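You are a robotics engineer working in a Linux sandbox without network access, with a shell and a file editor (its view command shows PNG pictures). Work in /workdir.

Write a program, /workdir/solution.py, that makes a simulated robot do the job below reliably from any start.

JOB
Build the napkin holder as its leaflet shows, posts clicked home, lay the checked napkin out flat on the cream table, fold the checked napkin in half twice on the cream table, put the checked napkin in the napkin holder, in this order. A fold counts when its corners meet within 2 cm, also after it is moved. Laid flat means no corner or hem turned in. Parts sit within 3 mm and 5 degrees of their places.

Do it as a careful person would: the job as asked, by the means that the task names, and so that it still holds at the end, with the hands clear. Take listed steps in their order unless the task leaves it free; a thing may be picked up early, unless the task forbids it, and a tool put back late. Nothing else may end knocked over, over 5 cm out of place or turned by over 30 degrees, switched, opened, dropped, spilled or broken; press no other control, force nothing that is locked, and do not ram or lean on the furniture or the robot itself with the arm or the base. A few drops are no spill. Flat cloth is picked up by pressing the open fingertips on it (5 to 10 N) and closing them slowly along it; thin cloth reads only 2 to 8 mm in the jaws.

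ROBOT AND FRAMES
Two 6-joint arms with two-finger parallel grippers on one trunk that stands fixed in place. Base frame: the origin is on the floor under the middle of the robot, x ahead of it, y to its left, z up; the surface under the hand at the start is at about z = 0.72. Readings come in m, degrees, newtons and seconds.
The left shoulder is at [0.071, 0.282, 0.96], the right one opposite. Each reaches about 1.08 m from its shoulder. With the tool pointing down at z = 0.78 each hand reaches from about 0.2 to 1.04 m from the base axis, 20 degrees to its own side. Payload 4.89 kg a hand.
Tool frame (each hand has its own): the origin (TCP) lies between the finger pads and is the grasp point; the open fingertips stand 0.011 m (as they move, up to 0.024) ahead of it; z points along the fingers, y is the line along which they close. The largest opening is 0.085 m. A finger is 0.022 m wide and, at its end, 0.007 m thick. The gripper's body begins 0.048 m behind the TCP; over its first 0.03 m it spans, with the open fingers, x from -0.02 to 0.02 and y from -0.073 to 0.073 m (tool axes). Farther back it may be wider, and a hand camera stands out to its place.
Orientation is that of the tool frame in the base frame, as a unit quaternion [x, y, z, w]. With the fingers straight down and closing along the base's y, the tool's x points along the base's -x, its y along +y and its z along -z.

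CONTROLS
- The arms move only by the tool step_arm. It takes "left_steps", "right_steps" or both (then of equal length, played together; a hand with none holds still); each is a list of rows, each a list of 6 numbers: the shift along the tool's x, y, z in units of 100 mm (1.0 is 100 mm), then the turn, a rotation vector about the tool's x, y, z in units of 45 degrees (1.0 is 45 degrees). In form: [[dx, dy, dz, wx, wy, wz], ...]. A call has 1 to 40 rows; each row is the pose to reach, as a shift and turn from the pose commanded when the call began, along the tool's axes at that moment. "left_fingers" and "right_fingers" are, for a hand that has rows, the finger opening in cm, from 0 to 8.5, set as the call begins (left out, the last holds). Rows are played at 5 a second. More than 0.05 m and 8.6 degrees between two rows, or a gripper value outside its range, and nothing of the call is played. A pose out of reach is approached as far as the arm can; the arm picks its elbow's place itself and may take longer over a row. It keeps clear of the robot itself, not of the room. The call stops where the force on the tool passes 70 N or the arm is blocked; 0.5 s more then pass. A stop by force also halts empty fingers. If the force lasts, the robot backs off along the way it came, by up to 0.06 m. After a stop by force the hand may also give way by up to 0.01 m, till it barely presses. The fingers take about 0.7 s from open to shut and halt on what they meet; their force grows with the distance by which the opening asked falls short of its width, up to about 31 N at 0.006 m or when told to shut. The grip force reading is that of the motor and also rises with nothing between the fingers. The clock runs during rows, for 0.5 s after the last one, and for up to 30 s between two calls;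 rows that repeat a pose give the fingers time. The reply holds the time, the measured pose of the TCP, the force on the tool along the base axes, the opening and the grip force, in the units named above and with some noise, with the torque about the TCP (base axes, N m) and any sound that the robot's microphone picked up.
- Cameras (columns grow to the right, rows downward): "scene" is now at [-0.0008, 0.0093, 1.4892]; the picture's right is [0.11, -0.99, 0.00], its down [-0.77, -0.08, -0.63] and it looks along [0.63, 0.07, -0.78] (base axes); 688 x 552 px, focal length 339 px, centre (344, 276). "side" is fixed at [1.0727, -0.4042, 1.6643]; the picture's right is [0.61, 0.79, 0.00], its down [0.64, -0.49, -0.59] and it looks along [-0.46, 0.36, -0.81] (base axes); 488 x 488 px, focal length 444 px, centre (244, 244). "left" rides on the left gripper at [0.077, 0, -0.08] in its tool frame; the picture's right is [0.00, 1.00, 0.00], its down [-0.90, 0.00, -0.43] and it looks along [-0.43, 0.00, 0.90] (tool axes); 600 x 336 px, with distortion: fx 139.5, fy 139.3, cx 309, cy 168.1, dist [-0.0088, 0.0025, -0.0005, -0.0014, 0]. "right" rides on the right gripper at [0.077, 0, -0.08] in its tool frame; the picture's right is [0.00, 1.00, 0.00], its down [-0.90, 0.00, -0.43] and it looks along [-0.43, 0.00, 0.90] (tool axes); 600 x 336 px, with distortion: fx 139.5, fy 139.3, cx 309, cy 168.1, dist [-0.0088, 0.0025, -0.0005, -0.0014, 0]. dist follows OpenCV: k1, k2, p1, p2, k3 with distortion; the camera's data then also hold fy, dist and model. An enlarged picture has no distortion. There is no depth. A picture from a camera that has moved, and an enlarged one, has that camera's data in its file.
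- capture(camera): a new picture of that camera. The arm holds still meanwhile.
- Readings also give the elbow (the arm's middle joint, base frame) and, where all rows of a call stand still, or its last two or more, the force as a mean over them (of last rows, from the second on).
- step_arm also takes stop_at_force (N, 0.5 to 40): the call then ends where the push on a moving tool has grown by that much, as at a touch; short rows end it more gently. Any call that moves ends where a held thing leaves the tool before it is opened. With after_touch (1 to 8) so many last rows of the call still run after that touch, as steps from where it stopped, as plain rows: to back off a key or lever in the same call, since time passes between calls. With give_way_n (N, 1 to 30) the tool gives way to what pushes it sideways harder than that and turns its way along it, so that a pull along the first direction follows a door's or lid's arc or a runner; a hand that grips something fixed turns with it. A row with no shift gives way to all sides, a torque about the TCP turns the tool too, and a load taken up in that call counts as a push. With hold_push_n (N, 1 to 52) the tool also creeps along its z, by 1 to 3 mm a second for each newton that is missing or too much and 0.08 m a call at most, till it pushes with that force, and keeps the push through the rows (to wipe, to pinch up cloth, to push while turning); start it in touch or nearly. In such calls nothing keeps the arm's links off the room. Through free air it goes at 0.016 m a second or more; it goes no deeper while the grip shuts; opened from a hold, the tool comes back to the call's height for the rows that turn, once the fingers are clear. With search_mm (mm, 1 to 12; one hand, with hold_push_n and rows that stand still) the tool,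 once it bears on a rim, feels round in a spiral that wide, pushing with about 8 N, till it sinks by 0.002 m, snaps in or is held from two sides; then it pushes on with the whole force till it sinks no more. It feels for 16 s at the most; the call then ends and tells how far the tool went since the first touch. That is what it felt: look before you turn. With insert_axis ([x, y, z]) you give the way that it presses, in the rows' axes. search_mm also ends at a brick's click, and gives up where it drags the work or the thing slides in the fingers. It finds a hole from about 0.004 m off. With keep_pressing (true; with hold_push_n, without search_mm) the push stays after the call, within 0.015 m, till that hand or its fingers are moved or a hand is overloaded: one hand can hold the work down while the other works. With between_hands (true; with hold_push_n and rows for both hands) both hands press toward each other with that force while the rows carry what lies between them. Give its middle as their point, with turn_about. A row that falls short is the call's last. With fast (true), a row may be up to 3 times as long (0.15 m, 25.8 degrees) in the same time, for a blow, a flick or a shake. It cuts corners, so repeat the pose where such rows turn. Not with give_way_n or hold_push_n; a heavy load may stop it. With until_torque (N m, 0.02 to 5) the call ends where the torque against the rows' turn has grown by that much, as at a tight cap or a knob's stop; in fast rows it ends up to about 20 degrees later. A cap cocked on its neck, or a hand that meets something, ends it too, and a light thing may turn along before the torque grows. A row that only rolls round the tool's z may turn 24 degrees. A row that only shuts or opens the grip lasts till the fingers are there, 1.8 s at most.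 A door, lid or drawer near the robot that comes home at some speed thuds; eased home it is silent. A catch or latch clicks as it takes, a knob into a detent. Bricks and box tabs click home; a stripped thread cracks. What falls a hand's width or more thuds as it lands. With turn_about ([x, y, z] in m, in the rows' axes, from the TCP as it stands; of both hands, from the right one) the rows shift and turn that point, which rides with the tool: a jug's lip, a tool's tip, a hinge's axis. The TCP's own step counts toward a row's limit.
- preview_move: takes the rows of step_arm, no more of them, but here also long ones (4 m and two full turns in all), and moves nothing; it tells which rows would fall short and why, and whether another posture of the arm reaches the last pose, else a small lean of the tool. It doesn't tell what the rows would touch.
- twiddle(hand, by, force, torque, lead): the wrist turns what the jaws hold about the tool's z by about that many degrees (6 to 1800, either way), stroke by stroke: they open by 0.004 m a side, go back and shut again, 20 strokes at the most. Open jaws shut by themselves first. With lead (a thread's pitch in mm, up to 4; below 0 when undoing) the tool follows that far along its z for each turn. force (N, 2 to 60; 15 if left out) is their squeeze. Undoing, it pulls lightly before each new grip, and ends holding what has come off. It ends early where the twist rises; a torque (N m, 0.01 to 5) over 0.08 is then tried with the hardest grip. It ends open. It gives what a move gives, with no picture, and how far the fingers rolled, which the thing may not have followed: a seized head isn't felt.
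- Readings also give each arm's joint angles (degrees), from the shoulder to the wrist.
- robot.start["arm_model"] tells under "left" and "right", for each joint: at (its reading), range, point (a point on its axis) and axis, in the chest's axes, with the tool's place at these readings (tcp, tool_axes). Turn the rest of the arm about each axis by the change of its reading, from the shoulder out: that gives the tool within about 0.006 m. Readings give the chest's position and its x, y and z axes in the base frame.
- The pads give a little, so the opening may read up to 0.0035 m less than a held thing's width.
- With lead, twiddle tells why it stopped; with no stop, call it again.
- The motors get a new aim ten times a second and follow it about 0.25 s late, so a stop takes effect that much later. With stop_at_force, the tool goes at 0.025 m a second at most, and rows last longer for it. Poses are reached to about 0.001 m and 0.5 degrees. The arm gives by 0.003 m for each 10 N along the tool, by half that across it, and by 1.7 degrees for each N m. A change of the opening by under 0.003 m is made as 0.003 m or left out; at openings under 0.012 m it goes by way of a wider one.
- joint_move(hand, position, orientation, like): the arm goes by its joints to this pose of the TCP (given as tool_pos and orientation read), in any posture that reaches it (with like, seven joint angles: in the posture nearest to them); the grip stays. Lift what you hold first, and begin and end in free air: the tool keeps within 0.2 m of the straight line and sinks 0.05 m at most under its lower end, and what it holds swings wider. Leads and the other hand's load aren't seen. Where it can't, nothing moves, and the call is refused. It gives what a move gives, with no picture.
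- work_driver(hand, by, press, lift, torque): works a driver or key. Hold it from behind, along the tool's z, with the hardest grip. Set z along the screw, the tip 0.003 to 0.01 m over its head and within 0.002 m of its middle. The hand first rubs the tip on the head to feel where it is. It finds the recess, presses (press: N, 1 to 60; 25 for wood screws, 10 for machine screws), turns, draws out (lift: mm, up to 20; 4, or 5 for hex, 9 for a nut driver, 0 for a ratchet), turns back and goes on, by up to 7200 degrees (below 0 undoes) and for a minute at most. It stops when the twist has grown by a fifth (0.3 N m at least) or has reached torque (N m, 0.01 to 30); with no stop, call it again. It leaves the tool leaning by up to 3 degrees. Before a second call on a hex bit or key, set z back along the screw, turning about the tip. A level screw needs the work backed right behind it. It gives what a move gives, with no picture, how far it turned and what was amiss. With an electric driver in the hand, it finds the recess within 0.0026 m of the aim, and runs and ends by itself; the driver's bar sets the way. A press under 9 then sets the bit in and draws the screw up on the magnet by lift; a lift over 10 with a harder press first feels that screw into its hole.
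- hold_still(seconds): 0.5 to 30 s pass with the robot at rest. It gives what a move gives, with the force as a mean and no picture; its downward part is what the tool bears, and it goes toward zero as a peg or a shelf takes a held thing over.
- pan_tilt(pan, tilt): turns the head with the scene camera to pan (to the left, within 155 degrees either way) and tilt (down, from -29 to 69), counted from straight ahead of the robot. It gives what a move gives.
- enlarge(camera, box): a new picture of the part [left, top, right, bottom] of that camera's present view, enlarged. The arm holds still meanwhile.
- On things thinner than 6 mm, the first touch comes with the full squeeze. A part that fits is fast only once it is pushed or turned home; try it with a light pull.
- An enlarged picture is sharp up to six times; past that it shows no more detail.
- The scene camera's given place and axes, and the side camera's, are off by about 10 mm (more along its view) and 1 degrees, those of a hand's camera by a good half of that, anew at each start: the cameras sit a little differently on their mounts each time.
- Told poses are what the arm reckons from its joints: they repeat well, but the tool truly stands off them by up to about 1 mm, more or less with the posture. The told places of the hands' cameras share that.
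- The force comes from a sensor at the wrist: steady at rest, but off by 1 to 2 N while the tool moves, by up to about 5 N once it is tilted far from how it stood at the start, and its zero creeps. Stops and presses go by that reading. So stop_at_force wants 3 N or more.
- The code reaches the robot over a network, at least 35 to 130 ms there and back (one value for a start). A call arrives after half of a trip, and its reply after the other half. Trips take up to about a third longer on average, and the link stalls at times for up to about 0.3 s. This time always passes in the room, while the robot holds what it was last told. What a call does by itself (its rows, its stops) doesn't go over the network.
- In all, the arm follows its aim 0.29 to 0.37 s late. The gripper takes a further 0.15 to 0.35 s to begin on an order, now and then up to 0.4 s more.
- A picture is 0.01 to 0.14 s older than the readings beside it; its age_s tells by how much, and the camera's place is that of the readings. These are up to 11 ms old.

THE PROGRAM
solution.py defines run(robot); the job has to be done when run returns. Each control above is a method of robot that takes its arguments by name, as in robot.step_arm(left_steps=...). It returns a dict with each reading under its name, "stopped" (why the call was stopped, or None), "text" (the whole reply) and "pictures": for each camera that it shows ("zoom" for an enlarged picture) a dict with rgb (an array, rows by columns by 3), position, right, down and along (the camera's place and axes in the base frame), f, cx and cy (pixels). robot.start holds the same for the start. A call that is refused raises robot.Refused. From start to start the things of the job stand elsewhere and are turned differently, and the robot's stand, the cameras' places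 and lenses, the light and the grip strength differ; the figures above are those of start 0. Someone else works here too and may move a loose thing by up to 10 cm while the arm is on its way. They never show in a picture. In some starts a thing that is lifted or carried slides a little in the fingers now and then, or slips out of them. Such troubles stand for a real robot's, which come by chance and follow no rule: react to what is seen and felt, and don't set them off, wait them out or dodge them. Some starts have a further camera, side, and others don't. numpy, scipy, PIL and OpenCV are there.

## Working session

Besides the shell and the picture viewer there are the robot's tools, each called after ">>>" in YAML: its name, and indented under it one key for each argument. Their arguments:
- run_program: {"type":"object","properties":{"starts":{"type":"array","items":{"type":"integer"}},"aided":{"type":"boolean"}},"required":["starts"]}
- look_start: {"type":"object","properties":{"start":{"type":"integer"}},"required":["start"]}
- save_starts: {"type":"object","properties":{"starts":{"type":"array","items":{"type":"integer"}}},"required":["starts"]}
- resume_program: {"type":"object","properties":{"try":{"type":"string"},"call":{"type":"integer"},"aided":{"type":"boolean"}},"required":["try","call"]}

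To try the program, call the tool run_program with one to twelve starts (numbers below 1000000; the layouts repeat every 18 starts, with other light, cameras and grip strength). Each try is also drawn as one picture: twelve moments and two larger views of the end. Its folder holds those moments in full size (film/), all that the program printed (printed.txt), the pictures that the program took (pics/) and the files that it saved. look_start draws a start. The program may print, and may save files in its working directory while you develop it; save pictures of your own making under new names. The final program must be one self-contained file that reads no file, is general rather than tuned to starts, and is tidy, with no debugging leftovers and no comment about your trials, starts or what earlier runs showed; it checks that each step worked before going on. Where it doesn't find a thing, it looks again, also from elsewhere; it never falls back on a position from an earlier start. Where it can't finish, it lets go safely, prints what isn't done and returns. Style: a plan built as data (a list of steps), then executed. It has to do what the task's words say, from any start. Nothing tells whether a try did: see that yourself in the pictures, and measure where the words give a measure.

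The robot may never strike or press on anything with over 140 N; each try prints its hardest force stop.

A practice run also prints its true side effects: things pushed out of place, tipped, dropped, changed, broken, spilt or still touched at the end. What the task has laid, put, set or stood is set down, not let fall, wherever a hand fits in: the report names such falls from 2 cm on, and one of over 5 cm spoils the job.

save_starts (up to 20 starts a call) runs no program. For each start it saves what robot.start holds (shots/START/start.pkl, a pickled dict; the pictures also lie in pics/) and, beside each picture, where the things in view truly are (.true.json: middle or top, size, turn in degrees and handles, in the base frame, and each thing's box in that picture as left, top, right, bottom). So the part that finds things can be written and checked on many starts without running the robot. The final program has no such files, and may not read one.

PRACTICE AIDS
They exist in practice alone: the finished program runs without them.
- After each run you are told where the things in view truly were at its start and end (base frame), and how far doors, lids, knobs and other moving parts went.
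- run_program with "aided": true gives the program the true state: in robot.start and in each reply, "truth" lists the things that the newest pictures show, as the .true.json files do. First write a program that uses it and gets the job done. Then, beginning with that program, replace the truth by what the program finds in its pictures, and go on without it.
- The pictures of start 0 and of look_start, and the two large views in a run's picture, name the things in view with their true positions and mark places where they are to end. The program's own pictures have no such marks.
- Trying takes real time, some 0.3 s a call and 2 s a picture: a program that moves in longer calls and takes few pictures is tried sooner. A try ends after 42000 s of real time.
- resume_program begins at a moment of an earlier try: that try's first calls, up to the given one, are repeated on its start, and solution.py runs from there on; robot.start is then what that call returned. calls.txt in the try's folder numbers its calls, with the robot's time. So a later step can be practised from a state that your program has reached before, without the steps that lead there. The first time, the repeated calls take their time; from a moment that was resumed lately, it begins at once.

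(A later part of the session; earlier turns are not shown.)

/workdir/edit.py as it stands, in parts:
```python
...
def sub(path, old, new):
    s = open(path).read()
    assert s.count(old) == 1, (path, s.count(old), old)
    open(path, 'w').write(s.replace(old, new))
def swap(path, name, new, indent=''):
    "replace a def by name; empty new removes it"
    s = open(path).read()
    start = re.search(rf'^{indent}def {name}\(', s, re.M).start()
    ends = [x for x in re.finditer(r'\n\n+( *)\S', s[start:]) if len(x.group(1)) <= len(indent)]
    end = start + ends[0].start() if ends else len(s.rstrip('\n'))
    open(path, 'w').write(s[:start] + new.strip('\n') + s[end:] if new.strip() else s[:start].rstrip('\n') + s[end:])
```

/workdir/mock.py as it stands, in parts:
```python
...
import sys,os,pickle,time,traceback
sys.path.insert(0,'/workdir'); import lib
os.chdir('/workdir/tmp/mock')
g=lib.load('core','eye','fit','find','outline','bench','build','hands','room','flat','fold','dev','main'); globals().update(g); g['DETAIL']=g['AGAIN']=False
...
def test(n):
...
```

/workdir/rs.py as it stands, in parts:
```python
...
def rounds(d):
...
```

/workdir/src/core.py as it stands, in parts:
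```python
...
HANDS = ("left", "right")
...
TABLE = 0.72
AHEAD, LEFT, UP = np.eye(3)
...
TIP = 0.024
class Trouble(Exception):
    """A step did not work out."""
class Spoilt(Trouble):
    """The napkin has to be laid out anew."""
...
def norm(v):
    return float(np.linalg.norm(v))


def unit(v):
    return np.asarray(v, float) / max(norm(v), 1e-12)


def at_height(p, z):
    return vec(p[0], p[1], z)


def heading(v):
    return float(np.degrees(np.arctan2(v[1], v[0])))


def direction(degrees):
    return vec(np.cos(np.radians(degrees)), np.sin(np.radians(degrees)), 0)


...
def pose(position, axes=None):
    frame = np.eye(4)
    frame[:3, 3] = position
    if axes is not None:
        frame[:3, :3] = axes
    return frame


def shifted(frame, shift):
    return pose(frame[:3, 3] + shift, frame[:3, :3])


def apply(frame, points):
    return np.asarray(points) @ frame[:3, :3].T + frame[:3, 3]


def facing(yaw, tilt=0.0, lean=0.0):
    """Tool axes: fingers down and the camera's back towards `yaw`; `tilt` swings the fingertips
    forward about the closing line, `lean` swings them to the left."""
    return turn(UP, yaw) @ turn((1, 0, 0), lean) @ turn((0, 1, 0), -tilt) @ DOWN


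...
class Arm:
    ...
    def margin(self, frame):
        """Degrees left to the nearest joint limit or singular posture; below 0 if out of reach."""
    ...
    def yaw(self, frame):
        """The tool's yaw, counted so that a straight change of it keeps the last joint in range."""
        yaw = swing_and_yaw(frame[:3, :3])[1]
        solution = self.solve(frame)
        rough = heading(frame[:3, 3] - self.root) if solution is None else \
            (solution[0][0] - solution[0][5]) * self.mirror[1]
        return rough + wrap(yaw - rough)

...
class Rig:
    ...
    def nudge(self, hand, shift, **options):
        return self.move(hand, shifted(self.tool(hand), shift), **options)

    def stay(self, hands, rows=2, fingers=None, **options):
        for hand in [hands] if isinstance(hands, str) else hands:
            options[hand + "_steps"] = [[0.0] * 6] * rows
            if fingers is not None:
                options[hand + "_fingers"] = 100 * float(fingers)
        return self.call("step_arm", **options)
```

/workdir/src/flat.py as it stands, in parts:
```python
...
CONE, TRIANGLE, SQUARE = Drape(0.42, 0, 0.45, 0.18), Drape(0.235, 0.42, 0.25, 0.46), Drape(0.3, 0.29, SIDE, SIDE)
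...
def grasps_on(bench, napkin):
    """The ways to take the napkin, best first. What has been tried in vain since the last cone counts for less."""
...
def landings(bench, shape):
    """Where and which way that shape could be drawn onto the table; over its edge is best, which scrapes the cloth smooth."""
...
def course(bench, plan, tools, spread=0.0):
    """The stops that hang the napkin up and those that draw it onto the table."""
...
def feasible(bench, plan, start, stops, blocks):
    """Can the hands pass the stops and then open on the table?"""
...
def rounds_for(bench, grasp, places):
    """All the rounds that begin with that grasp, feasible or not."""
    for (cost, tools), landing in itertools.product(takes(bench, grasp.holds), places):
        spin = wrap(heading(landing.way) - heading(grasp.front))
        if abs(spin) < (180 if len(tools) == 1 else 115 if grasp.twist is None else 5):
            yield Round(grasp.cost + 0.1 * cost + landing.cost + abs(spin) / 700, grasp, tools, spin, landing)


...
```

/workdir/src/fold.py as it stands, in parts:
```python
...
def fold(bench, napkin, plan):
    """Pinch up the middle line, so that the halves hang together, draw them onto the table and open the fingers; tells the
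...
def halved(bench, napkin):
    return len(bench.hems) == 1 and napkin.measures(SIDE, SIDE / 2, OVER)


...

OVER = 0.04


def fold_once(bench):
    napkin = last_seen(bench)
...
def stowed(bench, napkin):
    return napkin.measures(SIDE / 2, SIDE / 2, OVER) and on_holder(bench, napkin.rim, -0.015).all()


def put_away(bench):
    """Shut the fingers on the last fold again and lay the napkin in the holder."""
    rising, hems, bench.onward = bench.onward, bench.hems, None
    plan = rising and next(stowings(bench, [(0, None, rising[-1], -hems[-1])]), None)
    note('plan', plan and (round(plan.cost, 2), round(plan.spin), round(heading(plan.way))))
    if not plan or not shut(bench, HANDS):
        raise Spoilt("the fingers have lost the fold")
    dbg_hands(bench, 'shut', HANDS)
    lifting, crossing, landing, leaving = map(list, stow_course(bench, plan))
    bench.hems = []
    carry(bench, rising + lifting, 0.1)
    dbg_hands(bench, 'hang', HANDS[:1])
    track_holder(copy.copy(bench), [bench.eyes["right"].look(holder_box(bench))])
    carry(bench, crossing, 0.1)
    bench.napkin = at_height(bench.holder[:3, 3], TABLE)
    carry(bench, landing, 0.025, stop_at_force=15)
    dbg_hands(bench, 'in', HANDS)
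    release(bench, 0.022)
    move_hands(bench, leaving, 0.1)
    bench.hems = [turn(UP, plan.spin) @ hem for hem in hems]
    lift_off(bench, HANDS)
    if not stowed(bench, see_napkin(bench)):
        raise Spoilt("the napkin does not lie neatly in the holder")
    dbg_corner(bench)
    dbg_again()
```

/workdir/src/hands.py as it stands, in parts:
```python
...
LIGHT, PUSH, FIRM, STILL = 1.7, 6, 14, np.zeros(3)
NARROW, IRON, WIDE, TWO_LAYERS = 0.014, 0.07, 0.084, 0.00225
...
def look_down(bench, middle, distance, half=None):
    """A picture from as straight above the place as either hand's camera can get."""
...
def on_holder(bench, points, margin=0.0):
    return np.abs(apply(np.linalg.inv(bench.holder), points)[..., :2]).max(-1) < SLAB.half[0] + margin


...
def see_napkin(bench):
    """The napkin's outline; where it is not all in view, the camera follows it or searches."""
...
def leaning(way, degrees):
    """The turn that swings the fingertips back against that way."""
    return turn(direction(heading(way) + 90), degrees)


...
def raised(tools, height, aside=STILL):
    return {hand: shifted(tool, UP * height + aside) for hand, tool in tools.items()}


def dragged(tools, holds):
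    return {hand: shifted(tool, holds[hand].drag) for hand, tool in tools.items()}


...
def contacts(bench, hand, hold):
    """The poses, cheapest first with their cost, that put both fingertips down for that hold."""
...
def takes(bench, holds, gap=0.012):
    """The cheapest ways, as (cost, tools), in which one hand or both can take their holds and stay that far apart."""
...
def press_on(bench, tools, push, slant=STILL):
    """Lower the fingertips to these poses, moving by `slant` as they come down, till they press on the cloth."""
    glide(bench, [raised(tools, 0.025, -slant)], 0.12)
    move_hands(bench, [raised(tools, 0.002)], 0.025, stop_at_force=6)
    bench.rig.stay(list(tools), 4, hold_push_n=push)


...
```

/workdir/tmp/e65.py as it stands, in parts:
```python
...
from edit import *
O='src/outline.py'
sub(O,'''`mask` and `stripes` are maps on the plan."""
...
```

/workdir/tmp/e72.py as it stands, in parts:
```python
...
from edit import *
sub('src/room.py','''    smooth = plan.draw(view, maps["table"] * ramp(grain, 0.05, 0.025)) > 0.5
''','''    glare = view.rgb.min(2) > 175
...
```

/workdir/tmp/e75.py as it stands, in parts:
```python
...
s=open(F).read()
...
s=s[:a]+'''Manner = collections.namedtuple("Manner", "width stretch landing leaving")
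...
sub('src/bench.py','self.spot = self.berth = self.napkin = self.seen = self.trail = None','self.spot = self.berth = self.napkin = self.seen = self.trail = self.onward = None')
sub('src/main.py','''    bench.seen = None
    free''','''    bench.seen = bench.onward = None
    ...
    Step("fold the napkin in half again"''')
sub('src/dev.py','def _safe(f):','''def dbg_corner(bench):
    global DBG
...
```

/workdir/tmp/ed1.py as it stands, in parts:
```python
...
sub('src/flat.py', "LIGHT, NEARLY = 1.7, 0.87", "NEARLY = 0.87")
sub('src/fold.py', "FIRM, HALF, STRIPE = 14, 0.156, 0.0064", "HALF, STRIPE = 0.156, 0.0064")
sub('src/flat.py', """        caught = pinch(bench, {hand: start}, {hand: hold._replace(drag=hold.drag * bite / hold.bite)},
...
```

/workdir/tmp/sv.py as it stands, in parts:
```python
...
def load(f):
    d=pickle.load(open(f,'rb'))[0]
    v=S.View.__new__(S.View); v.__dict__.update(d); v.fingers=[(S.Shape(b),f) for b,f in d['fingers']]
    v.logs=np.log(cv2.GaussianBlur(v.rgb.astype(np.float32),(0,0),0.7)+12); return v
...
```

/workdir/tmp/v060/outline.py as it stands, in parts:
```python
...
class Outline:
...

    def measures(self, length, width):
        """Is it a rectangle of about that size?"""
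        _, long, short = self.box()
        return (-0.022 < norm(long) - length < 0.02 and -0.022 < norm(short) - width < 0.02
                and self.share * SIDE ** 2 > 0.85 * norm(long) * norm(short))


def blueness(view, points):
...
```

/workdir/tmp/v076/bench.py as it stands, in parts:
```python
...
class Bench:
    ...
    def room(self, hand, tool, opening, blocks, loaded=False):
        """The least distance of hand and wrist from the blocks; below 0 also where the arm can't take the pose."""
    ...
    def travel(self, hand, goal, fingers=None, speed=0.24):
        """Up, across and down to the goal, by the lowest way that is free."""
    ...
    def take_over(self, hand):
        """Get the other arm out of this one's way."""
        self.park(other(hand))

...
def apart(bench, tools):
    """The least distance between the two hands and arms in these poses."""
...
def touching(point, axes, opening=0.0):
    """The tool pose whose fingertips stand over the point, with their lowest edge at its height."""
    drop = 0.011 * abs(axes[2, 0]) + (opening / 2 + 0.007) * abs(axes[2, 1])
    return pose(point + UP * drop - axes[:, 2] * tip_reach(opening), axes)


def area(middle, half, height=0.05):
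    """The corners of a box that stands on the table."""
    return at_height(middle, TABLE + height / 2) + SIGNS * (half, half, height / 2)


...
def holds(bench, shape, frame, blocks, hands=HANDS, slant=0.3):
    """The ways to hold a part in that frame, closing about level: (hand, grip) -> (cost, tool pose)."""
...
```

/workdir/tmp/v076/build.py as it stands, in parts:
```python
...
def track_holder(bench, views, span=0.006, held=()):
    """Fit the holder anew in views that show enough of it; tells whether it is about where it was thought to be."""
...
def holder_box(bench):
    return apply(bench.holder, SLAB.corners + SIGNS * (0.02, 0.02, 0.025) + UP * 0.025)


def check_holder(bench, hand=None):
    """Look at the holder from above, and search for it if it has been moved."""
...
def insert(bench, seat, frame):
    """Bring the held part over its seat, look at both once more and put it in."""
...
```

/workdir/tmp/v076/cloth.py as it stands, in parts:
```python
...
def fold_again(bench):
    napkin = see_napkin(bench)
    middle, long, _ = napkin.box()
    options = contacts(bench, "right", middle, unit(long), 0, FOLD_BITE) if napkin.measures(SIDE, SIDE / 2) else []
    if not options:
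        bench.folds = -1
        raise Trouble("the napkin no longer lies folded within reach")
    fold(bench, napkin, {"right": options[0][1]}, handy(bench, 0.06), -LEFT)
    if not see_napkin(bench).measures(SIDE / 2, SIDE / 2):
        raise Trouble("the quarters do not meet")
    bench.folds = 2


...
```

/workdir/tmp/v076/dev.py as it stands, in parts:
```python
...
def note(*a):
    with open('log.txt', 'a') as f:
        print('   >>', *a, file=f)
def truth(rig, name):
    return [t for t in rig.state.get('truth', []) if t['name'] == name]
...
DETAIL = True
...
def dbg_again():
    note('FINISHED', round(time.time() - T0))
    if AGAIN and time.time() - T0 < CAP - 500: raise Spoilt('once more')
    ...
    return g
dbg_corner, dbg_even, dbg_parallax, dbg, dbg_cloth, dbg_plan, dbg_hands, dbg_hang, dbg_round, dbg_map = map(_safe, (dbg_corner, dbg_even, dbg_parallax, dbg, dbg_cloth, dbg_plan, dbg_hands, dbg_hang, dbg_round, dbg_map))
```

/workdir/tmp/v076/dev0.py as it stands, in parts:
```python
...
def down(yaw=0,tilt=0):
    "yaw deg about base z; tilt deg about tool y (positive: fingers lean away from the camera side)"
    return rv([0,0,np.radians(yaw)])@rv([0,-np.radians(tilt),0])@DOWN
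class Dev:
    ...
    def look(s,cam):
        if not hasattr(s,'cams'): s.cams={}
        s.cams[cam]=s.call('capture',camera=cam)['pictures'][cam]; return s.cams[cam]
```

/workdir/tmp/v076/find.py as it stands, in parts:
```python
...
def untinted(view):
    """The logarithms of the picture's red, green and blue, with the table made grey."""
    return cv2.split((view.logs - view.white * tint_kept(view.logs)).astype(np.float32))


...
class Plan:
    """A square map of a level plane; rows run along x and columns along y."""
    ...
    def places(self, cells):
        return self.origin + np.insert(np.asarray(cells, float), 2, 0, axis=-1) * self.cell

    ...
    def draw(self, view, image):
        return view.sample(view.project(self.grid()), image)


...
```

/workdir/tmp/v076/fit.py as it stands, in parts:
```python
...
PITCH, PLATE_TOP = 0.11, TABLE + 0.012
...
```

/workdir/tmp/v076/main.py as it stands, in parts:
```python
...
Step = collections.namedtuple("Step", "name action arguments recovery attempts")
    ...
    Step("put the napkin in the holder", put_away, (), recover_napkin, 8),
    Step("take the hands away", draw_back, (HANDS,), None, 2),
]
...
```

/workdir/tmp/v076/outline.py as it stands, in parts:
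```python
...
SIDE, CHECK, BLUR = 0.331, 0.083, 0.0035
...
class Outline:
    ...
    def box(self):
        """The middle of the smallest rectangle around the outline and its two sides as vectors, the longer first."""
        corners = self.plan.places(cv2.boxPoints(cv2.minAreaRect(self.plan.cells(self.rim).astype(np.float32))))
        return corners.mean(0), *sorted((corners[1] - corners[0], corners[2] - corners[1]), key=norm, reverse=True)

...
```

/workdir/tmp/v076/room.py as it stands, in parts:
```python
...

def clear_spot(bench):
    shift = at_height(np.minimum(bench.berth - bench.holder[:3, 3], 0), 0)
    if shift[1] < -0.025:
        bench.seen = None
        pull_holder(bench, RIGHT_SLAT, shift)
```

```bash
cd /workdir; cat > tmp/ed3.py <<'EOF'
import sys; sys.path.insert(0,'/workdir')
from edit import *
sub('src/fold.py', '''OVER = 0.04


''', '')
sub('src/fold.py', "napkin.measures(SIDE, SIDE / 2, OVER)", "napkin.measures(SIDE, SIDE / 2)")
swap('src/fold.py', 'stowed', '')
swap('src/outline.py', 'measures', '''
    def measures(self, length, width):
        """Is it a rectangle of that size?"""
        _, long, short = self.box()
        return (all(-0.02 < excess < 0.016 for excess in (norm(long) - length, norm(short) - width))
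                and self.share * SIDE ** 2 > 0.85 * norm(long) * norm(short))
''', '    ')
sub('src/fold.py', '''    track_holder(copy.copy(bench), [bench.eyes["right"].look(holder_box(bench))])
''', '''    if not any(track_holder(copy.copy(bench), [bench.eyes[hand].look(holder_box(bench))]) for hand in HANDS[::-1]):
        raise Spoilt("the holder is no longer where it was")
''')
sub('src/fold.py', '''    if not stowed(bench, see_napkin(bench)):
        raise Spoilt("the napkin does not lie neatly in the holder")
    dbg_corner(bench)
    dbg_again()
''', '''

# ---------------------------------------------------------------- checking the corners

def corner_cloth(view, tip):
    """The napkin's points about that tip, as the view shows them against the holder's plate."""
    plan = Plan(tip, 0.06, 0.0005, PLATE_TOP + 0.002)
    red, _, blue = (np.nan_to_num(plan.draw(view, colour)) for colour in untinted(view))
    dyed = ndimage.binary_opening(blue - red > 0.42, iterations=2)
    if not dyed.any():
        raise Trouble("the napkin's corner does not show")
    hems = (blue - red > 0.05) & (blue > np.median(blue[dyed]) - 0.36)
    labels, _ = ndimage.label(ndimage.binary_opening(dyed | hems, iterations=2))
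    return plan.places(np.argwhere(labels == np.bincount(labels[dyed]).argmax()))


def stagger(cloth, out):
    """How far apart the layers' corners lie at the tip that points that way."""
    first, second = (cloth[np.argmax(cloth @ direction(heading(out) + angle))] for angle in (30, -30))
    return norm(first - second)


def go_to_first(bench, options, opening, spare):
    """Take a hand to the first of the poses, each (hand, tool), that leaves that much room."""
    blocks = bench.blocks()
    for hand, tool in options:
        if bench.room(hand, tool, opening, blocks) > spare and bench.rig.arms[hand].margin(tool) > 8:
            return hand, tool
    raise Trouble("no hand gets to the napkin's corner")


def rise(bench, cloth, tip, out):
    """How far a corner stands up at the tip: seen from low over the napkin, it seems to reach out farther than from above."""
    def poses():
        for lean, angle, hand, side in itertools.product((0, 15, 30), (0, 25, -25, 45, -45), HANDS[::-1], (90, -90)):
            axes = leaning(bench.rig.arms[hand].root - tip, lean) @ facing(heading(out) + angle + side)
            yield hand, pose(tip - direction(heading(out) + angle) * 0.21 + UP * 0.17 - axes @ bench.eyes[hand].mount[:3, 3], axes)

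    hand, tool = go_to_first(bench, poses(), WIDE, 0.012)
    bench.take_over(hand)
    bench.travel(hand, tool, fingers=WIDE)
    view = bench.eyes[hand].look(area(tip, 0.05))
    dbg_corner(view)
    return ((corner_cloth(view, tip) @ out).max() - (cloth @ out).max()) * (view.place - tip)[2] / ((tip - view.place) @ out)


def press_corner(bench, tip, out):
    """Lay a corner that stands up over outward and press it down."""
    point = at_height(tip - out * 0.014, PLATE_TOP + 0.005)
    hand, tool = go_to_first(bench, ((hand, touching(point, leaning(-out, lean) @ facing(heading(out) + side)))
                                     for lean, side, hand in itertools.product((0, 15, -15), (0, 180, 90, -90), HANDS[::-1])), 0.004, 0.003)
    bench.take_over(hand)
    bench.travel(hand, shifted(tool, UP * 0.1 - out * 0.03), fingers=0.004)
    press_on(bench, raised({hand: tool}, -0.003), PUSH, out * 0.03)
    bench.rig.stay(hand, 10)
    bench.rig.nudge(hand, UP * 0.1, speed=0.08)


def check_corners(bench):
    """Make sure that the napkin lies in the holder with its four corners together."""
    napkin, out = see_napkin(bench), unit(sum(bench.hems))
    if not napkin.measures(SIDE / 2, SIDE / 2) or not on_holder(bench, napkin.rim, -0.015).all():
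        raise Spoilt("the napkin does not lie neatly in the holder")
    tip = napkin.tip(out).place
    for pressed in (False, True):
        view = look_down(bench, tip, 0.3, 0.06)
        dbg_corner(view)
        cloth = corner_cloth(view, tip)
        across = stagger(cloth, out)
        height = rise(bench, cloth, tip, out)
        dbg_result(bench, across, height)
        if across > 0.017:
            raise Spoilt("the napkin's corners do not meet")
        if pressed or height < 0.006:
            break
        press_corner(bench, tip, out)
    dbg_again()
''')
sub('src/main.py', '''    Step("take the hands away"''', '''    Step("check that its corners meet", check_corners, (), recover_napkin, 8),
    Step("take the hands away"''')
swap('src/dev.py', 'dbg_corner', '''
def dbg_corner(view):
    global DBG
    if not DETAIL: return
    DBG += 1
    cv2.imwrite(f'k{DBG:03d}.png', view.rgb[:, :, ::-1])
    pickle.dump((dict(rgb=view.rgb, told=view.told, frame=view.frame, f=view.f, centre=view.centre, white=view.white, fingers=[(s.boxes, f) for s, f in view.fingers]), []), open(f'd{DBG:03d}_corner.pkl', 'wb'))
def dbg_result(bench, across, height):
    t = truth(bench.rig, 'checked napkin'); c = np.array(t[0]['own_corners']) if t else np.zeros((4, 3))
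    note('RESULT', DBG, 'across %.0f rise %.0f' % (1000 * across, 1000 * height), 'true', round(1000 * max(norm(a - b) for a in c for b in c)), 'xy', round(1000 * max(norm((a - b)[:2]) for a in c for b in c)), 'z', (1000 * (c[:, 2] - .733)).round().astype(int).tolist())
''')
sub('src/dev.py', "dbg_corner, dbg_even, dbg_parallax, dbg, dbg_cloth, dbg_plan, dbg_hands, dbg_hang, dbg_round, dbg_map = map(_safe, (dbg_corner,", "dbg_result, dbg_corner, dbg_even, dbg_parallax, dbg, dbg_cloth, dbg_plan, dbg_hands, dbg_hang, dbg_round, dbg_map = map(_safe, (dbg_result, dbg_corner,")
EOF
python3 tmp/ed3.py; cat mock.py | head -120; sed -n 140,200p src/bench.py
```

```text
"""offline kinematic mock of the cloth stage, for all layouts"""
import sys,os,pickle,time,traceback
sys.path.insert(0,'/workdir'); import lib
os.chdir('/workdir/tmp/mock')
g=lib.load('core','eye','fit','find','outline','bench','build','hands','room','flat','fold','dev','main'); globals().update(g); g['DETAIL']=g['AGAIN']=False
BASES={0:(.67,.046),1:(.79,.045),2:(.84,.045),3:(.69,.045),4:(.59,-.355),5:(.74,-.005),6:(.64,-.105),7:(.44,-.105),8:(.69,-.055),9:(.49,.145),10:(.84,-.305),11:(.84,-.205),13:(.89,.045),14:(.59,-.455),15:(.84,-.055),16:(.54,-.005)}
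class Robot:
    class Refused(Exception): pass
    def __init__(s,n):
        s.start=pickle.load(open(f'/workdir/shots/{n}/start.pkl','rb')); s.base=vec(*BASES[n],TABLE); s.holder=s.base.copy()
        s.T={h:pose(s.start[h+'_tool_pos'],Rotation.from_quat(s.start[h+'_orientation']).as_matrix()) for h in HANDS}; s.o={h:.085 for h in HANDS}; s.t=0
        s.mount={h:np.linalg.inv(s.T[h])@camera_frame(s.start['pictures'][h]) for h in HANDS}
        s.cloth=(s.base+(0,.4,0),20,.17,.13,0); s.bad=[]; s.minapart=1
    def reply(s,**k):
        r=dict(t=s.t,text='',stopped=None,**k)
        for h in HANDS: r.update({h+'_tool_pos':s.T[h][:3,3].copy(),h+'_orientation':Rotation.from_matrix(s.T[h][:3,:3]).as_quat(),h+'_opening':s.o[h],h+'_ft_force':[0,0,0],h+'_gripper_force':0})
        return r
    def step_arm(s,**k):
        T0={h:s.T[h].copy() for h in HANDS}; n=max(len(k.get(h+'_steps',[])) for h in HANDS)
        for i in range(n):
            for h in HANDS:
                if h+'_steps' not in k: continue
                r=np.array(k[h+'_steps'][i]); T=T0[h]@pose(r[:3]/10,rotation(r[3:]*np.pi/4)); d,a=gap_between(s.T[h],T)
                if d>.05 or a>8.6: s.bad.append(('row',h,round(d,3),round(a,1)))
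                s.T[h]=T; m=s.bench.rig.arms[h].margin(T)
                if m<2: s.bad.append((s.stage,h,T[:3,3].round(2).tolist(),round(m)))
                else:
                    b=hand_balls(round(s.o[h],3)).copy(); b[:,:3]=apply(T,b[:,:3]); rr=room_around(b,s.bench.blocks()[1:])
                    if rr<0.001: s.bad.append((s.stage,h,'room',T[:3,3].round(2).tolist(),round(rr,3)))
            if all(s.bench.rig.arms[h].solve(s.T[h]) is not None for h in HANDS):
                a=apart(s.bench,s.T)
                if a<0.0: s.bad.append((s.stage,'apart',round(a,3)))
            if k.get('stop_at_force')==3 and 'left_steps' in k and norm((s.T['left']-s.T['right'])[:3,3])>(.39 if s.cloth[3]<.1 else .26): break
        for h in HANDS:
            if h+'_fingers' in k: s.o[h]=max(k[h+'_fingers']/100,.003 if s.stage in('fold','put_away','after release') else .002)
        s.t+=n/5+.6
        return s.reply()
    def enlarge(s,camera,box):
        C=s.T[camera]@s.mount[camera]; l,t,r,b=box; z=min(600/(r-l),332/(b-t)); f=139.5*z; cx=300-((l+r)/2-309)*z; cy=166-((t+b)/2-168)*z
        u,v=np.meshgrid(np.arange(600)+.5,np.arange(332)+.5); d=np.dstack([(u-cx)/f,(v-cy)/f,np.ones_like(u)])@C[:3,:3].T
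        P=C[:3,3]+d*((TABLE-C[2,3])/np.minimum(d[...,2],-1e-3))[...,None]; Q=P-s.base
        im=np.zeros((332,600,3))+(90,60,30); im[(Q[...,0]>-.245)&(Q[...,0]<.435)&(Q[...,1]<.66)]=(220,200,170)
        im[(Q[...,0]>.15)&(Q[...,1]<.05)&(Q[...,1]>-.4)]=(160,160,165); im[(abs(Q[...,1]+.77)<.13)&(abs(Q[...,0])<.1)]=(200,60,50)
        im[np.abs(P-s.bench.holder[:3,3])[...,:2].max(-1)<.127]=(80,75,72)
        c,yaw,a,b,cut=s.cloth; L=(P-c)@turn(UP,yaw); L[...,0]+=L[...,1]*.07*('K' in os.environ and a>.3 and b>.3); m=(abs(L[...,0])<a/2+.003)&(abs(L[...,1])<b/2+.003)&(L[...,0]+L[...,1]<(a+b)/2+.01-cut)
        im[m]=(70,110,170); im[m&((abs(wrap(L[...,0],.083))<.003)|(abs(wrap(L[...,1],.083))<.003))&(np.abs(L[...,:2]).max(-1)<.162)&(np.abs(L[...,:2]).min(-1)<.12)]=(205,200,215)
        return s.reply(pictures={'zoom':dict(rgb=im.astype(np.uint8),position=C[:3,3],right=C[:3,0],down=C[:3,1],along=C[:3,2],f=f,cx=cx,cy=cy)})
def test(n):
    r=Robot(n); b=r.bench=Bench(r); B=r.base; open('log.txt','w'); said=[]
    g['note']=lambda *a: said.append(' '.join(map(str,a))) if a[0] in('blunt','plan fetch','fold','plan','plan turn','turn','TROUBLE','sweep','crease','DEBUGFAIL') else None
    if 'D' not in os.environ: g['dbg']=g['dbg_cloth']=lambda *a:None
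    b.holder=pose(B+UP*.012-AHEAD*(.09 if B[0]>.78 else 0)); b.fitted={s:(POST if s[0]=='post' else SLAT) for s in SEATS}; b.back=B[0]+.147
    b.table=np.array([B+vec(x,y,0) for x,y in((-.245,-1.2),(.32,-1.2),(.32,.66),(-.245,.66))]); b.napkin=r.cloth[0]
    for e in b.eyes.values(): e.white=np.log(vec(232,212,182))-np.log(vec(232,212,182)).mean()
    g['check_holder']=g['track_holder']=lambda *a:None
    def pull(bench,seat,shift):
        bench.holder=shifted(bench.holder,shift)
        if r.next==1: st()
    g['pull_holder']=pull
    def wrapf(name,before,after):
        o=ORIG.setdefault(name,g[name])
        def w(*a):
            r.stage=name; before(*a); x=o(*a); after(*a); r.stage='after '+name; return x
        g[name]=w
    nop=lambda *a:None; r.k=0; r.next=None
    def sp(bench,nap,plan):
        sh=plan.grasp.shape; plan=plan.landing; w=heading(plan.way); r.k+=sh is SQUARE
        r.cloth=(plan.centre,w,.42,.07,0) if sh is CONE else (plan.centre+plan.way*.1,w-45,.328,.328,.33) if sh is TRIANGLE else (plan.centre,w+2,.328,.328,.1*(r.k==1) if 'F' not in os.environ else .05*(r.k<=3))
    def fo(bench,nap,plan,*a): r.next=plan and (plan.centre,heading(plan.way),.156,.331 if not bench.hems else .156,0)
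    def st(*a): r.next=(at_height(b.holder[:3,3],TABLE),0,.16,.16,0)
    def rel(*a):
        if r.next: r.cloth,r.next=r.next,None
    def tn(bench,nap,place,angle):
        c,yaw,*rest=r.cloth; r.cloth=(place+turn(UP,angle)@at_height(c-nap.middle,0),yaw+angle,*rest)
    wrapf('turn_napkin',nop,tn); wrapf('spread_out',nop,sp); wrapf('fold',fo,nop); wrapf('put_away',st,nop); wrapf('release',nop,rel)
    r.stage='start'; t=time.time()
    try:
        for h in HANDS: b.park(h)
        for step in PLAN[9:]: g[step.action.__name__](b,*step.arguments)
        if 'U' in os.environ: r.k=0; r.next=1; g['clear_spot'](b); r.cloth,r.next=r.next,None; g['lay_flat'](b); g['fold_once'](b); r.k=0; g['lay_flat'](b)
        res='ok'
    except Trouble as e: res=f'{step.name}: {e}'
    seen={}
    for x in r.bad: seen.setdefault(x[:3] if x[2]=='room' else x[:2],x)
    print(n,BASES[n],res,'spot',None if b.spot is None else b.spot[:2].round(2),'holder',b.holder[:2,3].round(2),'t',round(r.t),'cpu',round(time.time()-t),len(r.bad),list(seen.values())[:5],''.join('\n      '+x for x in said[-int(os.environ.get('N',6)):]),flush=True)
ORIG={}
for n in map(int,sys.argv[1:]) if sys.argv[1:] else BASES: test(n)

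    def take_over(self, hand):
        """Get the other arm out of this one's way."""
        self.park(other(hand))

    def viewpoint(self, hand, target, distance, yaw=0.0):
        """A pose from which the hand's camera sees the target from as straight above as the arm allows."""
        out, blocks = heading(target - self.rig.arms[hand].root), self.blocks()
        for lean in (-10, 0, 10, 20, 30, 40, 50):
            tool = self.eyes[hand].aim(target, distance, turn(direction(out - 90), lean) @ facing(yaw))
            if self.room(hand, tool, 0.085, blocks) > 0.02:
                return tool
        return None

    def view(self, hand, points, distance, yaw=0.0):
        """Go and look at the points from above."""
        tool = self.viewpoint(hand, np.mean(points, axis=0), distance, yaw)
        if tool is None:
            raise Trouble(f"the {hand} hand's camera can't get there")
        self.take_over(hand)
        self.travel(hand, tool, fingers=0.085)
        return self.eyes[hand].look(points)

    def nearer_hand(self, place):
        return min(HANDS, key=lambda hand: abs(norm(at_height(place - self.rig.arms[hand].root, 0)) - 0.5))

    def supports(self, middle, half, cell):
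        """Points of a grid about `middle` on the table or on the plate."""
        places = Plan(middle, half, cell).grid().reshape(-1, 3)
        places = places[inside(self.table, places) > -0.01]
        on_plate = np.abs(apply(np.linalg.inv(self.holder), places)[:, :2]).max(1) < SLAB.half[0]
        places[on_plate, 2] = self.holder[2, 3]
        return places


def apart(bench, tools):
    """The least distance between the two hands and arms in these poses."""
    balls, own = [], hand_balls(0.06)
    for hand, tool in tools.items():
        arm = bench.rig.arms[hand]
        joints = (arm.solve(tool) or (None, np.array([arm.root, apply(tool, -UP * arm.hand)])))[1]
        links = np.linspace(joints[:-1], joints[1:], 5).reshape(-1, 3)
        balls.append(np.r_[np.c_[apply(tool, own[:, :3]), own[:, 3]], np.c_[links, np.full(len(links), 0.072)]])
    first, second = balls[0][:, None], balls[1]
    return (np.linalg.norm((first - second)[..., :3], axis=2) - (first + second)[..., 3]).min()


def touching(point, axes, opening=0.0):
    """The tool pose whose fingertips stand over the point, with their lowest edge at its height."""
    drop = 0.011 * abs(axes[2, 0]) + (opening / 2 + 0.007) * abs(axes[2, 1])
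    return pose(point + UP * drop - axes[:, 2] * tip_reach(opening), axes)


def area(middle, half, height=0.05):
    """The corners of a box that stands on the table."""
    return at_height(middle, TABLE + height / 2) + SIGNS * (half, half, height / 2)


# ---------------------------------------------------------------- grips and regrips

SEATS = {("post", k): pose(PEGS[k] + UP * POST.half[2]) for k in range(4)}
```

```bash
cd /workdir; for d in runs/076_* runs/065_*; do grep -h ">> STEP\|>> holder\|>> TROUBLE" $d/log.txt | awk '/STEP put the/{p=1} /STEP lay/{p=0} p' | cut -c7-60 | tr '\n' ';' | sed 's/\[[^]]*\]//g' | cut -c1-400; echo; done; sed -i "s/g\['check_holder'\]=g\['track_holder'\]=lambda \*a:None/g['check_holder']=g['track_holder']=lambda *a:True; ORIG.setdefault('rise',g['rise']); g['rise']=lambda *a:(ORIG['rise'](*a),.01)[1]/" mock.py; (N=1 python3 mock.py 0 2 4 7 9 10 > tmp/m1.txt 2>&1 &  N=1 python3 mock.py 1 5 6 13 14 16 > tmp/m2.txt 2>&1; wait); cat tmp/m1.txt tmp/m2.txt
```

```text
STEP put the napkin in the holder 2162;holder  1.4 0.81;TROUBLE once more;STEP slide the holder aside 2369;holder  1.4 0.89;holder  2.0 0.88;

STEP put the napkin in the holder 1954;holder  -0.0 0.75;TROUBLE once more;STEP slide the holder aside 2110;holder  -0.2 0.92;holder  0.0 0.88;

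STEP put the napkin in the holder 1892;holder  0.2 0.74;TROUBLE once more;STEP slide the holder aside 2056;holder  -0.0 0.84;holder  0.4 0.84;

STEP put the napkin in the holder 3939;holder  -1.4 0.71;TROUBLE the napkin does not lie neatly in the holder;STEP slide the holder aside 4059;holder  -1.5 0.82;holder  -1.8 0.82;

STEP put the napkin in the holder 1950;holder  -0.3 0.76;TROUBLE once more;STEP slide the holder aside 2153;holder  -0.4 0.89;holder  0.2 0.87;STEP put the napkin in the holder 3370;holder  -0.2 0.76;STEP take the hands away 3539;

STEP put the napkin in the holder 2142;holder  -1.1 0.69;TROUBLE the napkin does not lie neatly in the holder;STEP slide the holder aside 2296;holder  -1.2 0.85;holder  -1.1 0.86;

STEP put the napkin in the holder 2583;holder  -2.5 0.77;TROUBLE once more;STEP slide the holder aside 2776;holder  -2.5 0.89;holder  -2.3 0.91;


STEP put the napkin in the holder 2389;holder  0.0 0.66;TROUBLE the napkin does not lie neatly in the holder;STEP slide the holder aside 2548;holder  -0.1 0.84;holder  0.3 0.86;STEP put the napkin in the holder 3640;holder  0.2 0.68;TROUBLE the napkin does not lie neatly in the holder;STEP slide the holder aside 3770;holder  0.1 0.78;holder  0.1 0.77;

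STEP put the napkin in the holder 1971;holder  0.3 0.74;TROUBLE once more;STEP slide the holder aside 2130;holder  0.3 0.9;holder  0.8 0.89;STEP put the napkin in the holder 3624;holder  0.5 0.7;STEP take the hands away 3806;

STEP put the napkin in the holder 1956;holder  -0.4 0.8;TROUBLE once more;STEP slide the holder aside 2130;STEP put the napkin in the holder 3807;holder  -0.4 0.79;STEP take the hands away 3994;

STEP put the napkin in the holder 3285;holder  1.5 0.62;STEP take the hands away 3477;

STEP put the napkin in the holder 2191;holder  0.6 0.89;holder  1.1 0.81;holder  1.1 0.81;holder  1.2 0.9;TROUBLE once more;STEP slide the holder aside 2551;holder  1.2 0.9;holder  1.9 0.92;


STEP put the napkin in the holder 3444;holder  -0.1 0.9;holder  0.0 0.88;STEP take the hands away 3813;


STEP put the napkin in the holder 2218;holder  -0.3 0.89;TROUBLE once more;STEP slide the holder aside 2549;


STEP put the napkin in the holder 3318;holder  -1.6 0.92;holder  -2.1 0.9;TROUBLE the napkin does not lie neatly in the holder;STEP slide the holder aside 3627;holder  -2.1 0.89;holder  -2.3 0.91;

STEP put the napkin in the holder 2285;holder  -0.1 0.88;holder  -0.3 0.83;holder  -0.2 0.81;holder  -0.4 0.84;TROUBLE once more;STEP slide the holder aside 2705;holder  -0.4 0.83;holder  -0.2 0.79;

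STEP put the napkin in the holder 2331;holder  -0.6 0.89;holder  -0.4 0.88;TROUBLE once more;STEP slide the holder aside 2761;holder  -0.4 0.87;holder  0.9 0.86;

STEP put the napkin in the holder 1944;holder  0.7 0.93;holder  0.6 0.91;TROUBLE once more;STEP slide the holder aside 2326;holder  0.6 0.89;holder  1.1 0.91;

STEP put the napkin in the holder 1576;holder  -0.2 0.88;holder  -0.2 0.89;TROUBLE once more;STEP slide the holder aside 2053;holder  -0.3 0.89;holder  0.4 0.89;STEP put the napkin in the holder 3355;holder  0.4 0.9;holder  0.4 0.85;STEP take the hands away 3758;

STEP put the napkin in the holder 2232;holder  -0.6 0.87;holder  -0.9 0.84;holder  -0.9 0.85;holder  -1.2 0.83;TROUBLE once more;STEP slide the holder aside 2551;holder  -1.2 0.82;holder  -0.9 0.84;

0 (0.67, 0.046) ok spot [0.62 0.05] holder [ 0.64 -0.21] t 423 cpu 42 0 [] 
      DEBUGFAIL dbg_result NameError("name 'DBG' is not defined")
2 (0.84, 0.045) ok spot [0.78 0.03] holder [ 0.72 -0.13] t 451 cpu 51 0 [] 
      DEBUGFAIL dbg_result NameError("name 'DBG' is not defined")
4 (0.59, -0.355) ok spot [0.64 0.05] holder [ 0.58 -0.26] t 418 cpu 38 0 [] 
      DEBUGFAIL dbg_result NameError("name 'DBG' is not defined")
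7 (0.44, -0.105) lay the napkin out flat: the napkin does not come flat spot [0.57 0.19] holder [ 0.41 -0.24] t 1792 cpu 174 0 [] 
      plan tri 2.19 1.9   bb push 6 spin 9 way 0 run 0.09 [0.535 0.265]
9 (0.49, 0.145) ok spot [0.46 0.06] holder [ 0.46 -0.25] t 373 cpu 36 0 [] 
      DEBUGFAIL dbg_result NameError("name 'DBG' is not defined")
10 (0.84, -0.305) ok spot [0.78 0.01] holder [ 0.72 -0.25] t 466 cpu 64 1 [('spread_out', 'right', [0.93, -0.14, 0.83], 2)] 
      DEBUGFAIL dbg_result NameError("name 'DBG' is not defined")
1 (0.79, 0.045) ok spot [0.73 0.03] holder [ 0.67 -0.23] t 439 cpu 47 0 [] 
      DEBUGFAIL dbg_result NameError("name 'DBG' is not defined")
5 (0.74, -0.005) ok spot [0.7  0.03] holder [ 0.63 -0.23] t 446 cpu 44 0 [] 
      DEBUGFAIL dbg_result NameError("name 'DBG' is not defined")
6 (0.64, -0.105) ok spot [0.6 0. ] holder [ 0.61 -0.26] t 416 cpu 44 0 [] 
      DEBUGFAIL dbg_result NameError("name 'DBG' is not defined")
13 (0.89, 0.045) ok spot [0.83 0.03] holder [ 0.77 -0.23] t 490 cpu 46 0 [] 
      DEBUGFAIL dbg_result NameError("name 'DBG' is not defined")
14 (0.59, -0.455) ok spot [ 0.64 -0.05] holder [ 0.58 -0.31] t 422 cpu 45 0 [] 
      DEBUGFAIL dbg_result NameError("name 'DBG' is not defined")
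16 (0.54, -0.005) ok spot [0.51 0.01] holder [ 0.51 -0.25] t 409 cpu 39 0 [] 
      DEBUGFAIL dbg_result NameError("name 'DBG' is not defined")
```

```bash
cd /workdir; python3 - <<'EOF'
from edit import *
sub('src/room.py','''def clear_spot(bench):
''','''def clear_spot(bench):
    check_holder(bench)
''')
EOF
N=100 timeout 400 python3 mock.py 7 | head -24 | cut -c1-200
```

```text
7 (0.44, -0.105) lay the napkin out flat: the napkin does not come flat spot [0.57 0.19] holder [ 0.41 -0.24] t 1792 cpu 173 0 [] 
      plan cone 4.12 3.72   b push 6 spin 25 way 90 run 0.05 [0.575 0.265]
      plan tri 2.19 1.9   bb push 6 spin 9 way 0 run 0.09 [0.535 0.265]
      plan cone 4.0 3.52   b push 6 spin -90 way 90 run 0.05 [0.575 0.265]
      plan tri 2.19 1.9   bb push 6 spin 9 way 0 run 0.09 [0.535 0.265]
      plan cone 4.0 3.52   b push 6 spin -90 way 90 run 0.05 [0.575 0.265]
      plan tri 2.19 1.9   bb push 6 spin 9 way 0 run 0.09 [0.535 0.265]
      plan cone 4.0 3.52   b push 6 spin -90 way 90 run 0.05 [0.575 0.265]
      plan tri 2.19 1.9   bb push 6 spin 9 way 0 run 0.09 [0.535 0.265]
      plan cone 4.0 3.52   b push 6 spin -90 way 90 run 0.05 [0.575 0.265]
      plan tri 2.19 1.9   bb push 6 spin 9 way 0 run 0.09 [0.535 0.265]
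      plan cone 4.0 3.52   b push 6 spin -90 way 90 run 0.05 [0.575 0.265]
      plan tri 2.19 1.9   bb push 6 spin 9 way 0 run 0.09 [0.535 0.265]
      plan cone 4.0 3.52   b push 6 spin -90 way 90 run 0.05 [0.575 0.265]
      plan tri 2.19 1.9   bb push 6 spin 9 way 0 run 0.09 [0.535 0.265]
      plan cone 4.0 3.52   b push 6 spin -90 way 90 run 0.05 [0.575 0.265]
      plan tri 2.19 1.9   bb push 6 spin 9 way 0 run 0.09 [0.535 0.265]
      plan cone 4.0 3.52   b push 6 spin -90 way 90 run 0.05 [0.575 0.265]
      plan tri 2.19 1.9   bb push 6 spin 9 way 0 run 0.09 [0.535 0.265]
      plan cone 4.0 3.52   b push 6 spin -90 way 90 run 0.05 [0.575 0.265]
      plan tri 2.19 1.9   bb push 6 spin 9 way 0 run 0.09 [0.535 0.265]
      plan cone 4.0 3.52   b push 6 spin -90 way 90 run 0.05 [0.575 0.265]
      plan tri 2.19 1.9   bb push 6 spin 9 way 0 run 0.09 [0.535 0.265]
      plan cone 4.0 3.52   b push 6 spin -90 way 90 run 0.05 [0.575 0.265]
```

```bash
cd /workdir; cat > tmp/m7.py <<'EOF'
import sys
src=open('/workdir/mock.py').read().rsplit('for n in map',1)[0]
exec(src)
o=g['best_round']
def br(b,n):
    if b.rounds[-1:]==[TRIANGLE]:
        places=list(landings(b,SQUARE)); print(n.share,n.middle,b.spot,b.back,b.back_end,len(places), sorted({(round(heading(l.way)),l.scraped) for l in places}))
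        for gr in grasps_on(b,n):
            if gr.shape is not CONE:
                R=list(rounds_for(b,gr,places)); ok=0
                for plan in R[:200]:
                    tools=dragged(plan.tools,gr.holds); ok+=feasible(b,plan,tools,itertools.chain(*course(b,plan,tools,.01)),b.blocks())
                print(gr.shape is SQUARE,round(gr.cost,2),gr.twist,{h:x.point[:2].round(2).tolist() for h,x in gr.holds.items()},[len(contacts(b,h,x)) for h,x in gr.holds.items()],len(takes(b,gr.holds)),len(R),ok)
        sys.exit()
    return o(b,n)
g['best_round']=br
test(7)
EOF
D=1 python3 tmp/m7.py; ls -t tmp/mock/c*.jpg | head -1
```

```text
0.5393525068226832 [0.5601 0.2656 0.723 ] [0.575 0.195 0.72 ] 0.5900000000000001 -0.030000000000000044 84 [(-90, False), (-90, True), (0, False), (90, False), (180, False), (180, True)]
True 0.74 None {'left': [0.44, 0.26], 'right': [0.62, 0.06]} [18, 10] 4 208 0
True 0.74 None {'left': [0.62, 0.47], 'right': [0.44, 0.26]} [16, 16] 4 176 0
True 0.98 135.25033673626444 {'left': [0.65, 0.42], 'right': [0.64, 0.15]} [14, 7] 2 36 0
True 0.98 134.80923094568584 {'left': [0.64, 0.15], 'right': [0.37, 0.14]} [14, 16] 4 88 0
True 0.98 134.80923094568584 {'left': [0.37, 0.14], 'right': [0.64, 0.15]} [18, 7] 2 44 0
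True 0.98 -135.19076905431413 {'left': [0.64, 0.32], 'right': [0.65, 0.05]} [14, 8] 4 72 0
False 4.0 None {'left': [0.62, 0.47], 'right': [0.62, 0.06]} [16, 10] 4 264 0
False 4.0 None {'left': [0.62, 0.47], 'right': [0.62, 0.06]} [16, 10] 4 216 44
tmp/mock/c006.jpg
```

```bash
cd /workdir; cat > tmp/m7.py <<'EOF'
import sys
src=open('/workdir/mock.py').read().rsplit('for n in map',1)[0]
exec(src)
o=g['best_round']
def why(bench,start,stops,blocks):
    arms=bench.rig.arms
    for i,stop in enumerate(stops):
        for hand,tool in stop.items():
            if arms[hand].margin(tool)<6: return i,hand,'margin'
            if abs(arms[hand].yaw(tool)-arms[hand].yaw(start[hand]))>100: return i,hand,'yaw'
            if norm((tool[:3,3]-arms[hand].root)[:2])<.235: return i,hand,'near'
            B=blocks[1:] if apply(tool, UP * TIP)[2] < TABLE + 0.02 else blocks
            if bench.room(hand,tool,.02,B)<.001: return i,hand,'room',tuple(k for k,x in enumerate(B) if bench.room(hand,tool,.02,[x])<.001)[:3]
        if len(stop)==2 and apart(bench,stop)<.004: return i,'apart'
        start=stop
    return 'end'
def br(b,n):
    if b.rounds[-1:]==[TRIANGLE]:
        places=list(landings(b,SQUARE)); print(b.table)
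        for gr in grasps_on(b,n):
            if gr.shape is SQUARE:
                R=list(rounds_for(b,gr,places)); C=collections.Counter()
                for plan in R:
                    tools=dragged(plan.tools,gr.holds); C[(round(heading(plan.landing.way)),why(b,tools,itertools.chain(*course(b,plan,tools,.01)),b.blocks()))]+=1
                print(round(gr.cost,2),gr.twist,dict(C))
        sys.exit()
    return o(b,n)
g['best_round']=br
test(7)
EOF
D=1 python3 tmp/m7.py; grep -h ">> room" runs/076_start133/log.txt runs/06*_start{97,115,79}/log.txt; python3 rs.py 076 v | grep -A25 "start133" | cut -c1-150 | head -30; python3 -c "
import pickle,glob
for d in ('076_start133','064_start115','076_start135'):
    s=pickle.load(open(sorted(glob.glob(f'runs/{d}/d*_state.pk'))[0],'rb')); print(s['table'],s['back'])"
```

```text
[[ 0.195 -1.305  0.72 ]
 [ 0.76  -1.305  0.72 ]
 [ 0.76   0.555  0.72 ]
 [ 0.195  0.555  0.72 ]]
0.74 None {(180, (2, 'right', 'room', (5,))): 24, (180, (3, 'left', 'room', (5,))): 60, (180, (3, 'right', 'room', (5,))): 4, (180, (4, 'left', 'room', (5,))): 28, (-90, (3, 'right', 'margin')): 84, (-90, (4, 'right', 'margin')): 4, (180, (3, 'right', 'margin')): 4}
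0.74 None {(90, (4, 'left', 'room', (5,))): 13, (90, 'end'): 1, (90, (9, 'right', 'room', (0, 1, 2))): 3, (90, (8, 'right', 'room', (0, 1, 2))): 3, (180, (2, 'left', 'room', (5,))): 36, (180, (3, 'left', 'room', (5,))): 72, (180, (4, 'left', 'room', (5,))): 12, (90, (3, 'right', 'margin')): 5, (90, (4, 'right', 'margin')): 8, (90, (5, 'right', 'margin')): 1, (90, (3, 'left', 'room', (5,))): 14, (90, (5, 'left', 'room', (5,))): 8}
0.98 135.25033673626444 {(0, (9, 'left', 'room', (5,))): 16, (0, (4, 'right', 'room', (0, 1, 2))): 6, (0, 'end'): 14}
0.98 134.80923094568584 {(-90, (4, 'left', 'room', (5,))): 20, (-90, (3, 'apart')): 8, (-90, (2, 'apart')): 24, (-90, (3, 'right', 'room', (0, 1, 2))): 28, (-90, (4, 'right', 'room', (0, 1, 2))): 8}
0.98 134.80923094568584 {(-90, (3, 'right', 'margin')): 36, (-90, (2, 'right', 'margin')): 2, (-90, (3, 'left', 'margin')): 5, (-90, (3, 'left', 'yaw')): 1}
0.98 -135.19076905431413 {(0, (9, 'right', 'room', (3, 5))): 8, (0, (4, 'right', 'room', (0, 1, 2))): 4, (0, (4, 'left', 'near')): 6, (0, 'end'): 6, (0, (10, 'right', 'room', (2,))): 4, (0, (9, 'left', 'room', (5,))): 8, (0, (0, 'apart')): 36}
   >> room [0.5758 0.0895 0.72  ] run 0.45 shift 0.23500000000000001 back 0.5957660521276289 -0.13546994731354514 holder [ 0.4408 -0.1055  0.732 ]
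   >> room [0.5609 0.2408 0.72  ] run 0.022999999999999955 shift 0.022999999999999955 back 0.5961288728294829 -0.12421088798493653 holder [ 0.4409 -0.1042  0.732 ]
   >> room [0.5748 0.1055 0.72  ] run 0.45 shift 0.22000000000000003 back 0.5843403718040033 -0.12451042104825806 holder [ 0.4398 -0.1045  0.732 ]
[[ 0.18556704  0.56457128  0.72      ]
 [ 0.18556704 -1.00542842  0.72      ]
 [ 0.75556704 -1.00542842  0.72      ]
 [ 0.75556704  0.56457128  0.72      ]] (np.float64(0.5957660521276289), np.float64(-0.13546994731354514))
[[ 0.18499509  0.56556706  0.72      ]
 [ 0.18499509 -1.00443263  0.72      ]
 [ 0.75499509 -1.00443263  0.72      ]
 [ 0.75499509  0.56556706  0.72      ]] (np.float64(0.5843403718040033), np.float64(-0.12451042104825806))
[[ 0.22530895  0.8153976   0.72      ]
 [ 0.22530895 -0.75460209  0.72      ]
 [ 0.80530892 -0.75460209  0.72      ]
 [ 0.80530892  0.8153976   0.72      ]] (np.float64(0.6558686449203486), np.float64(0.169755089465889))
```

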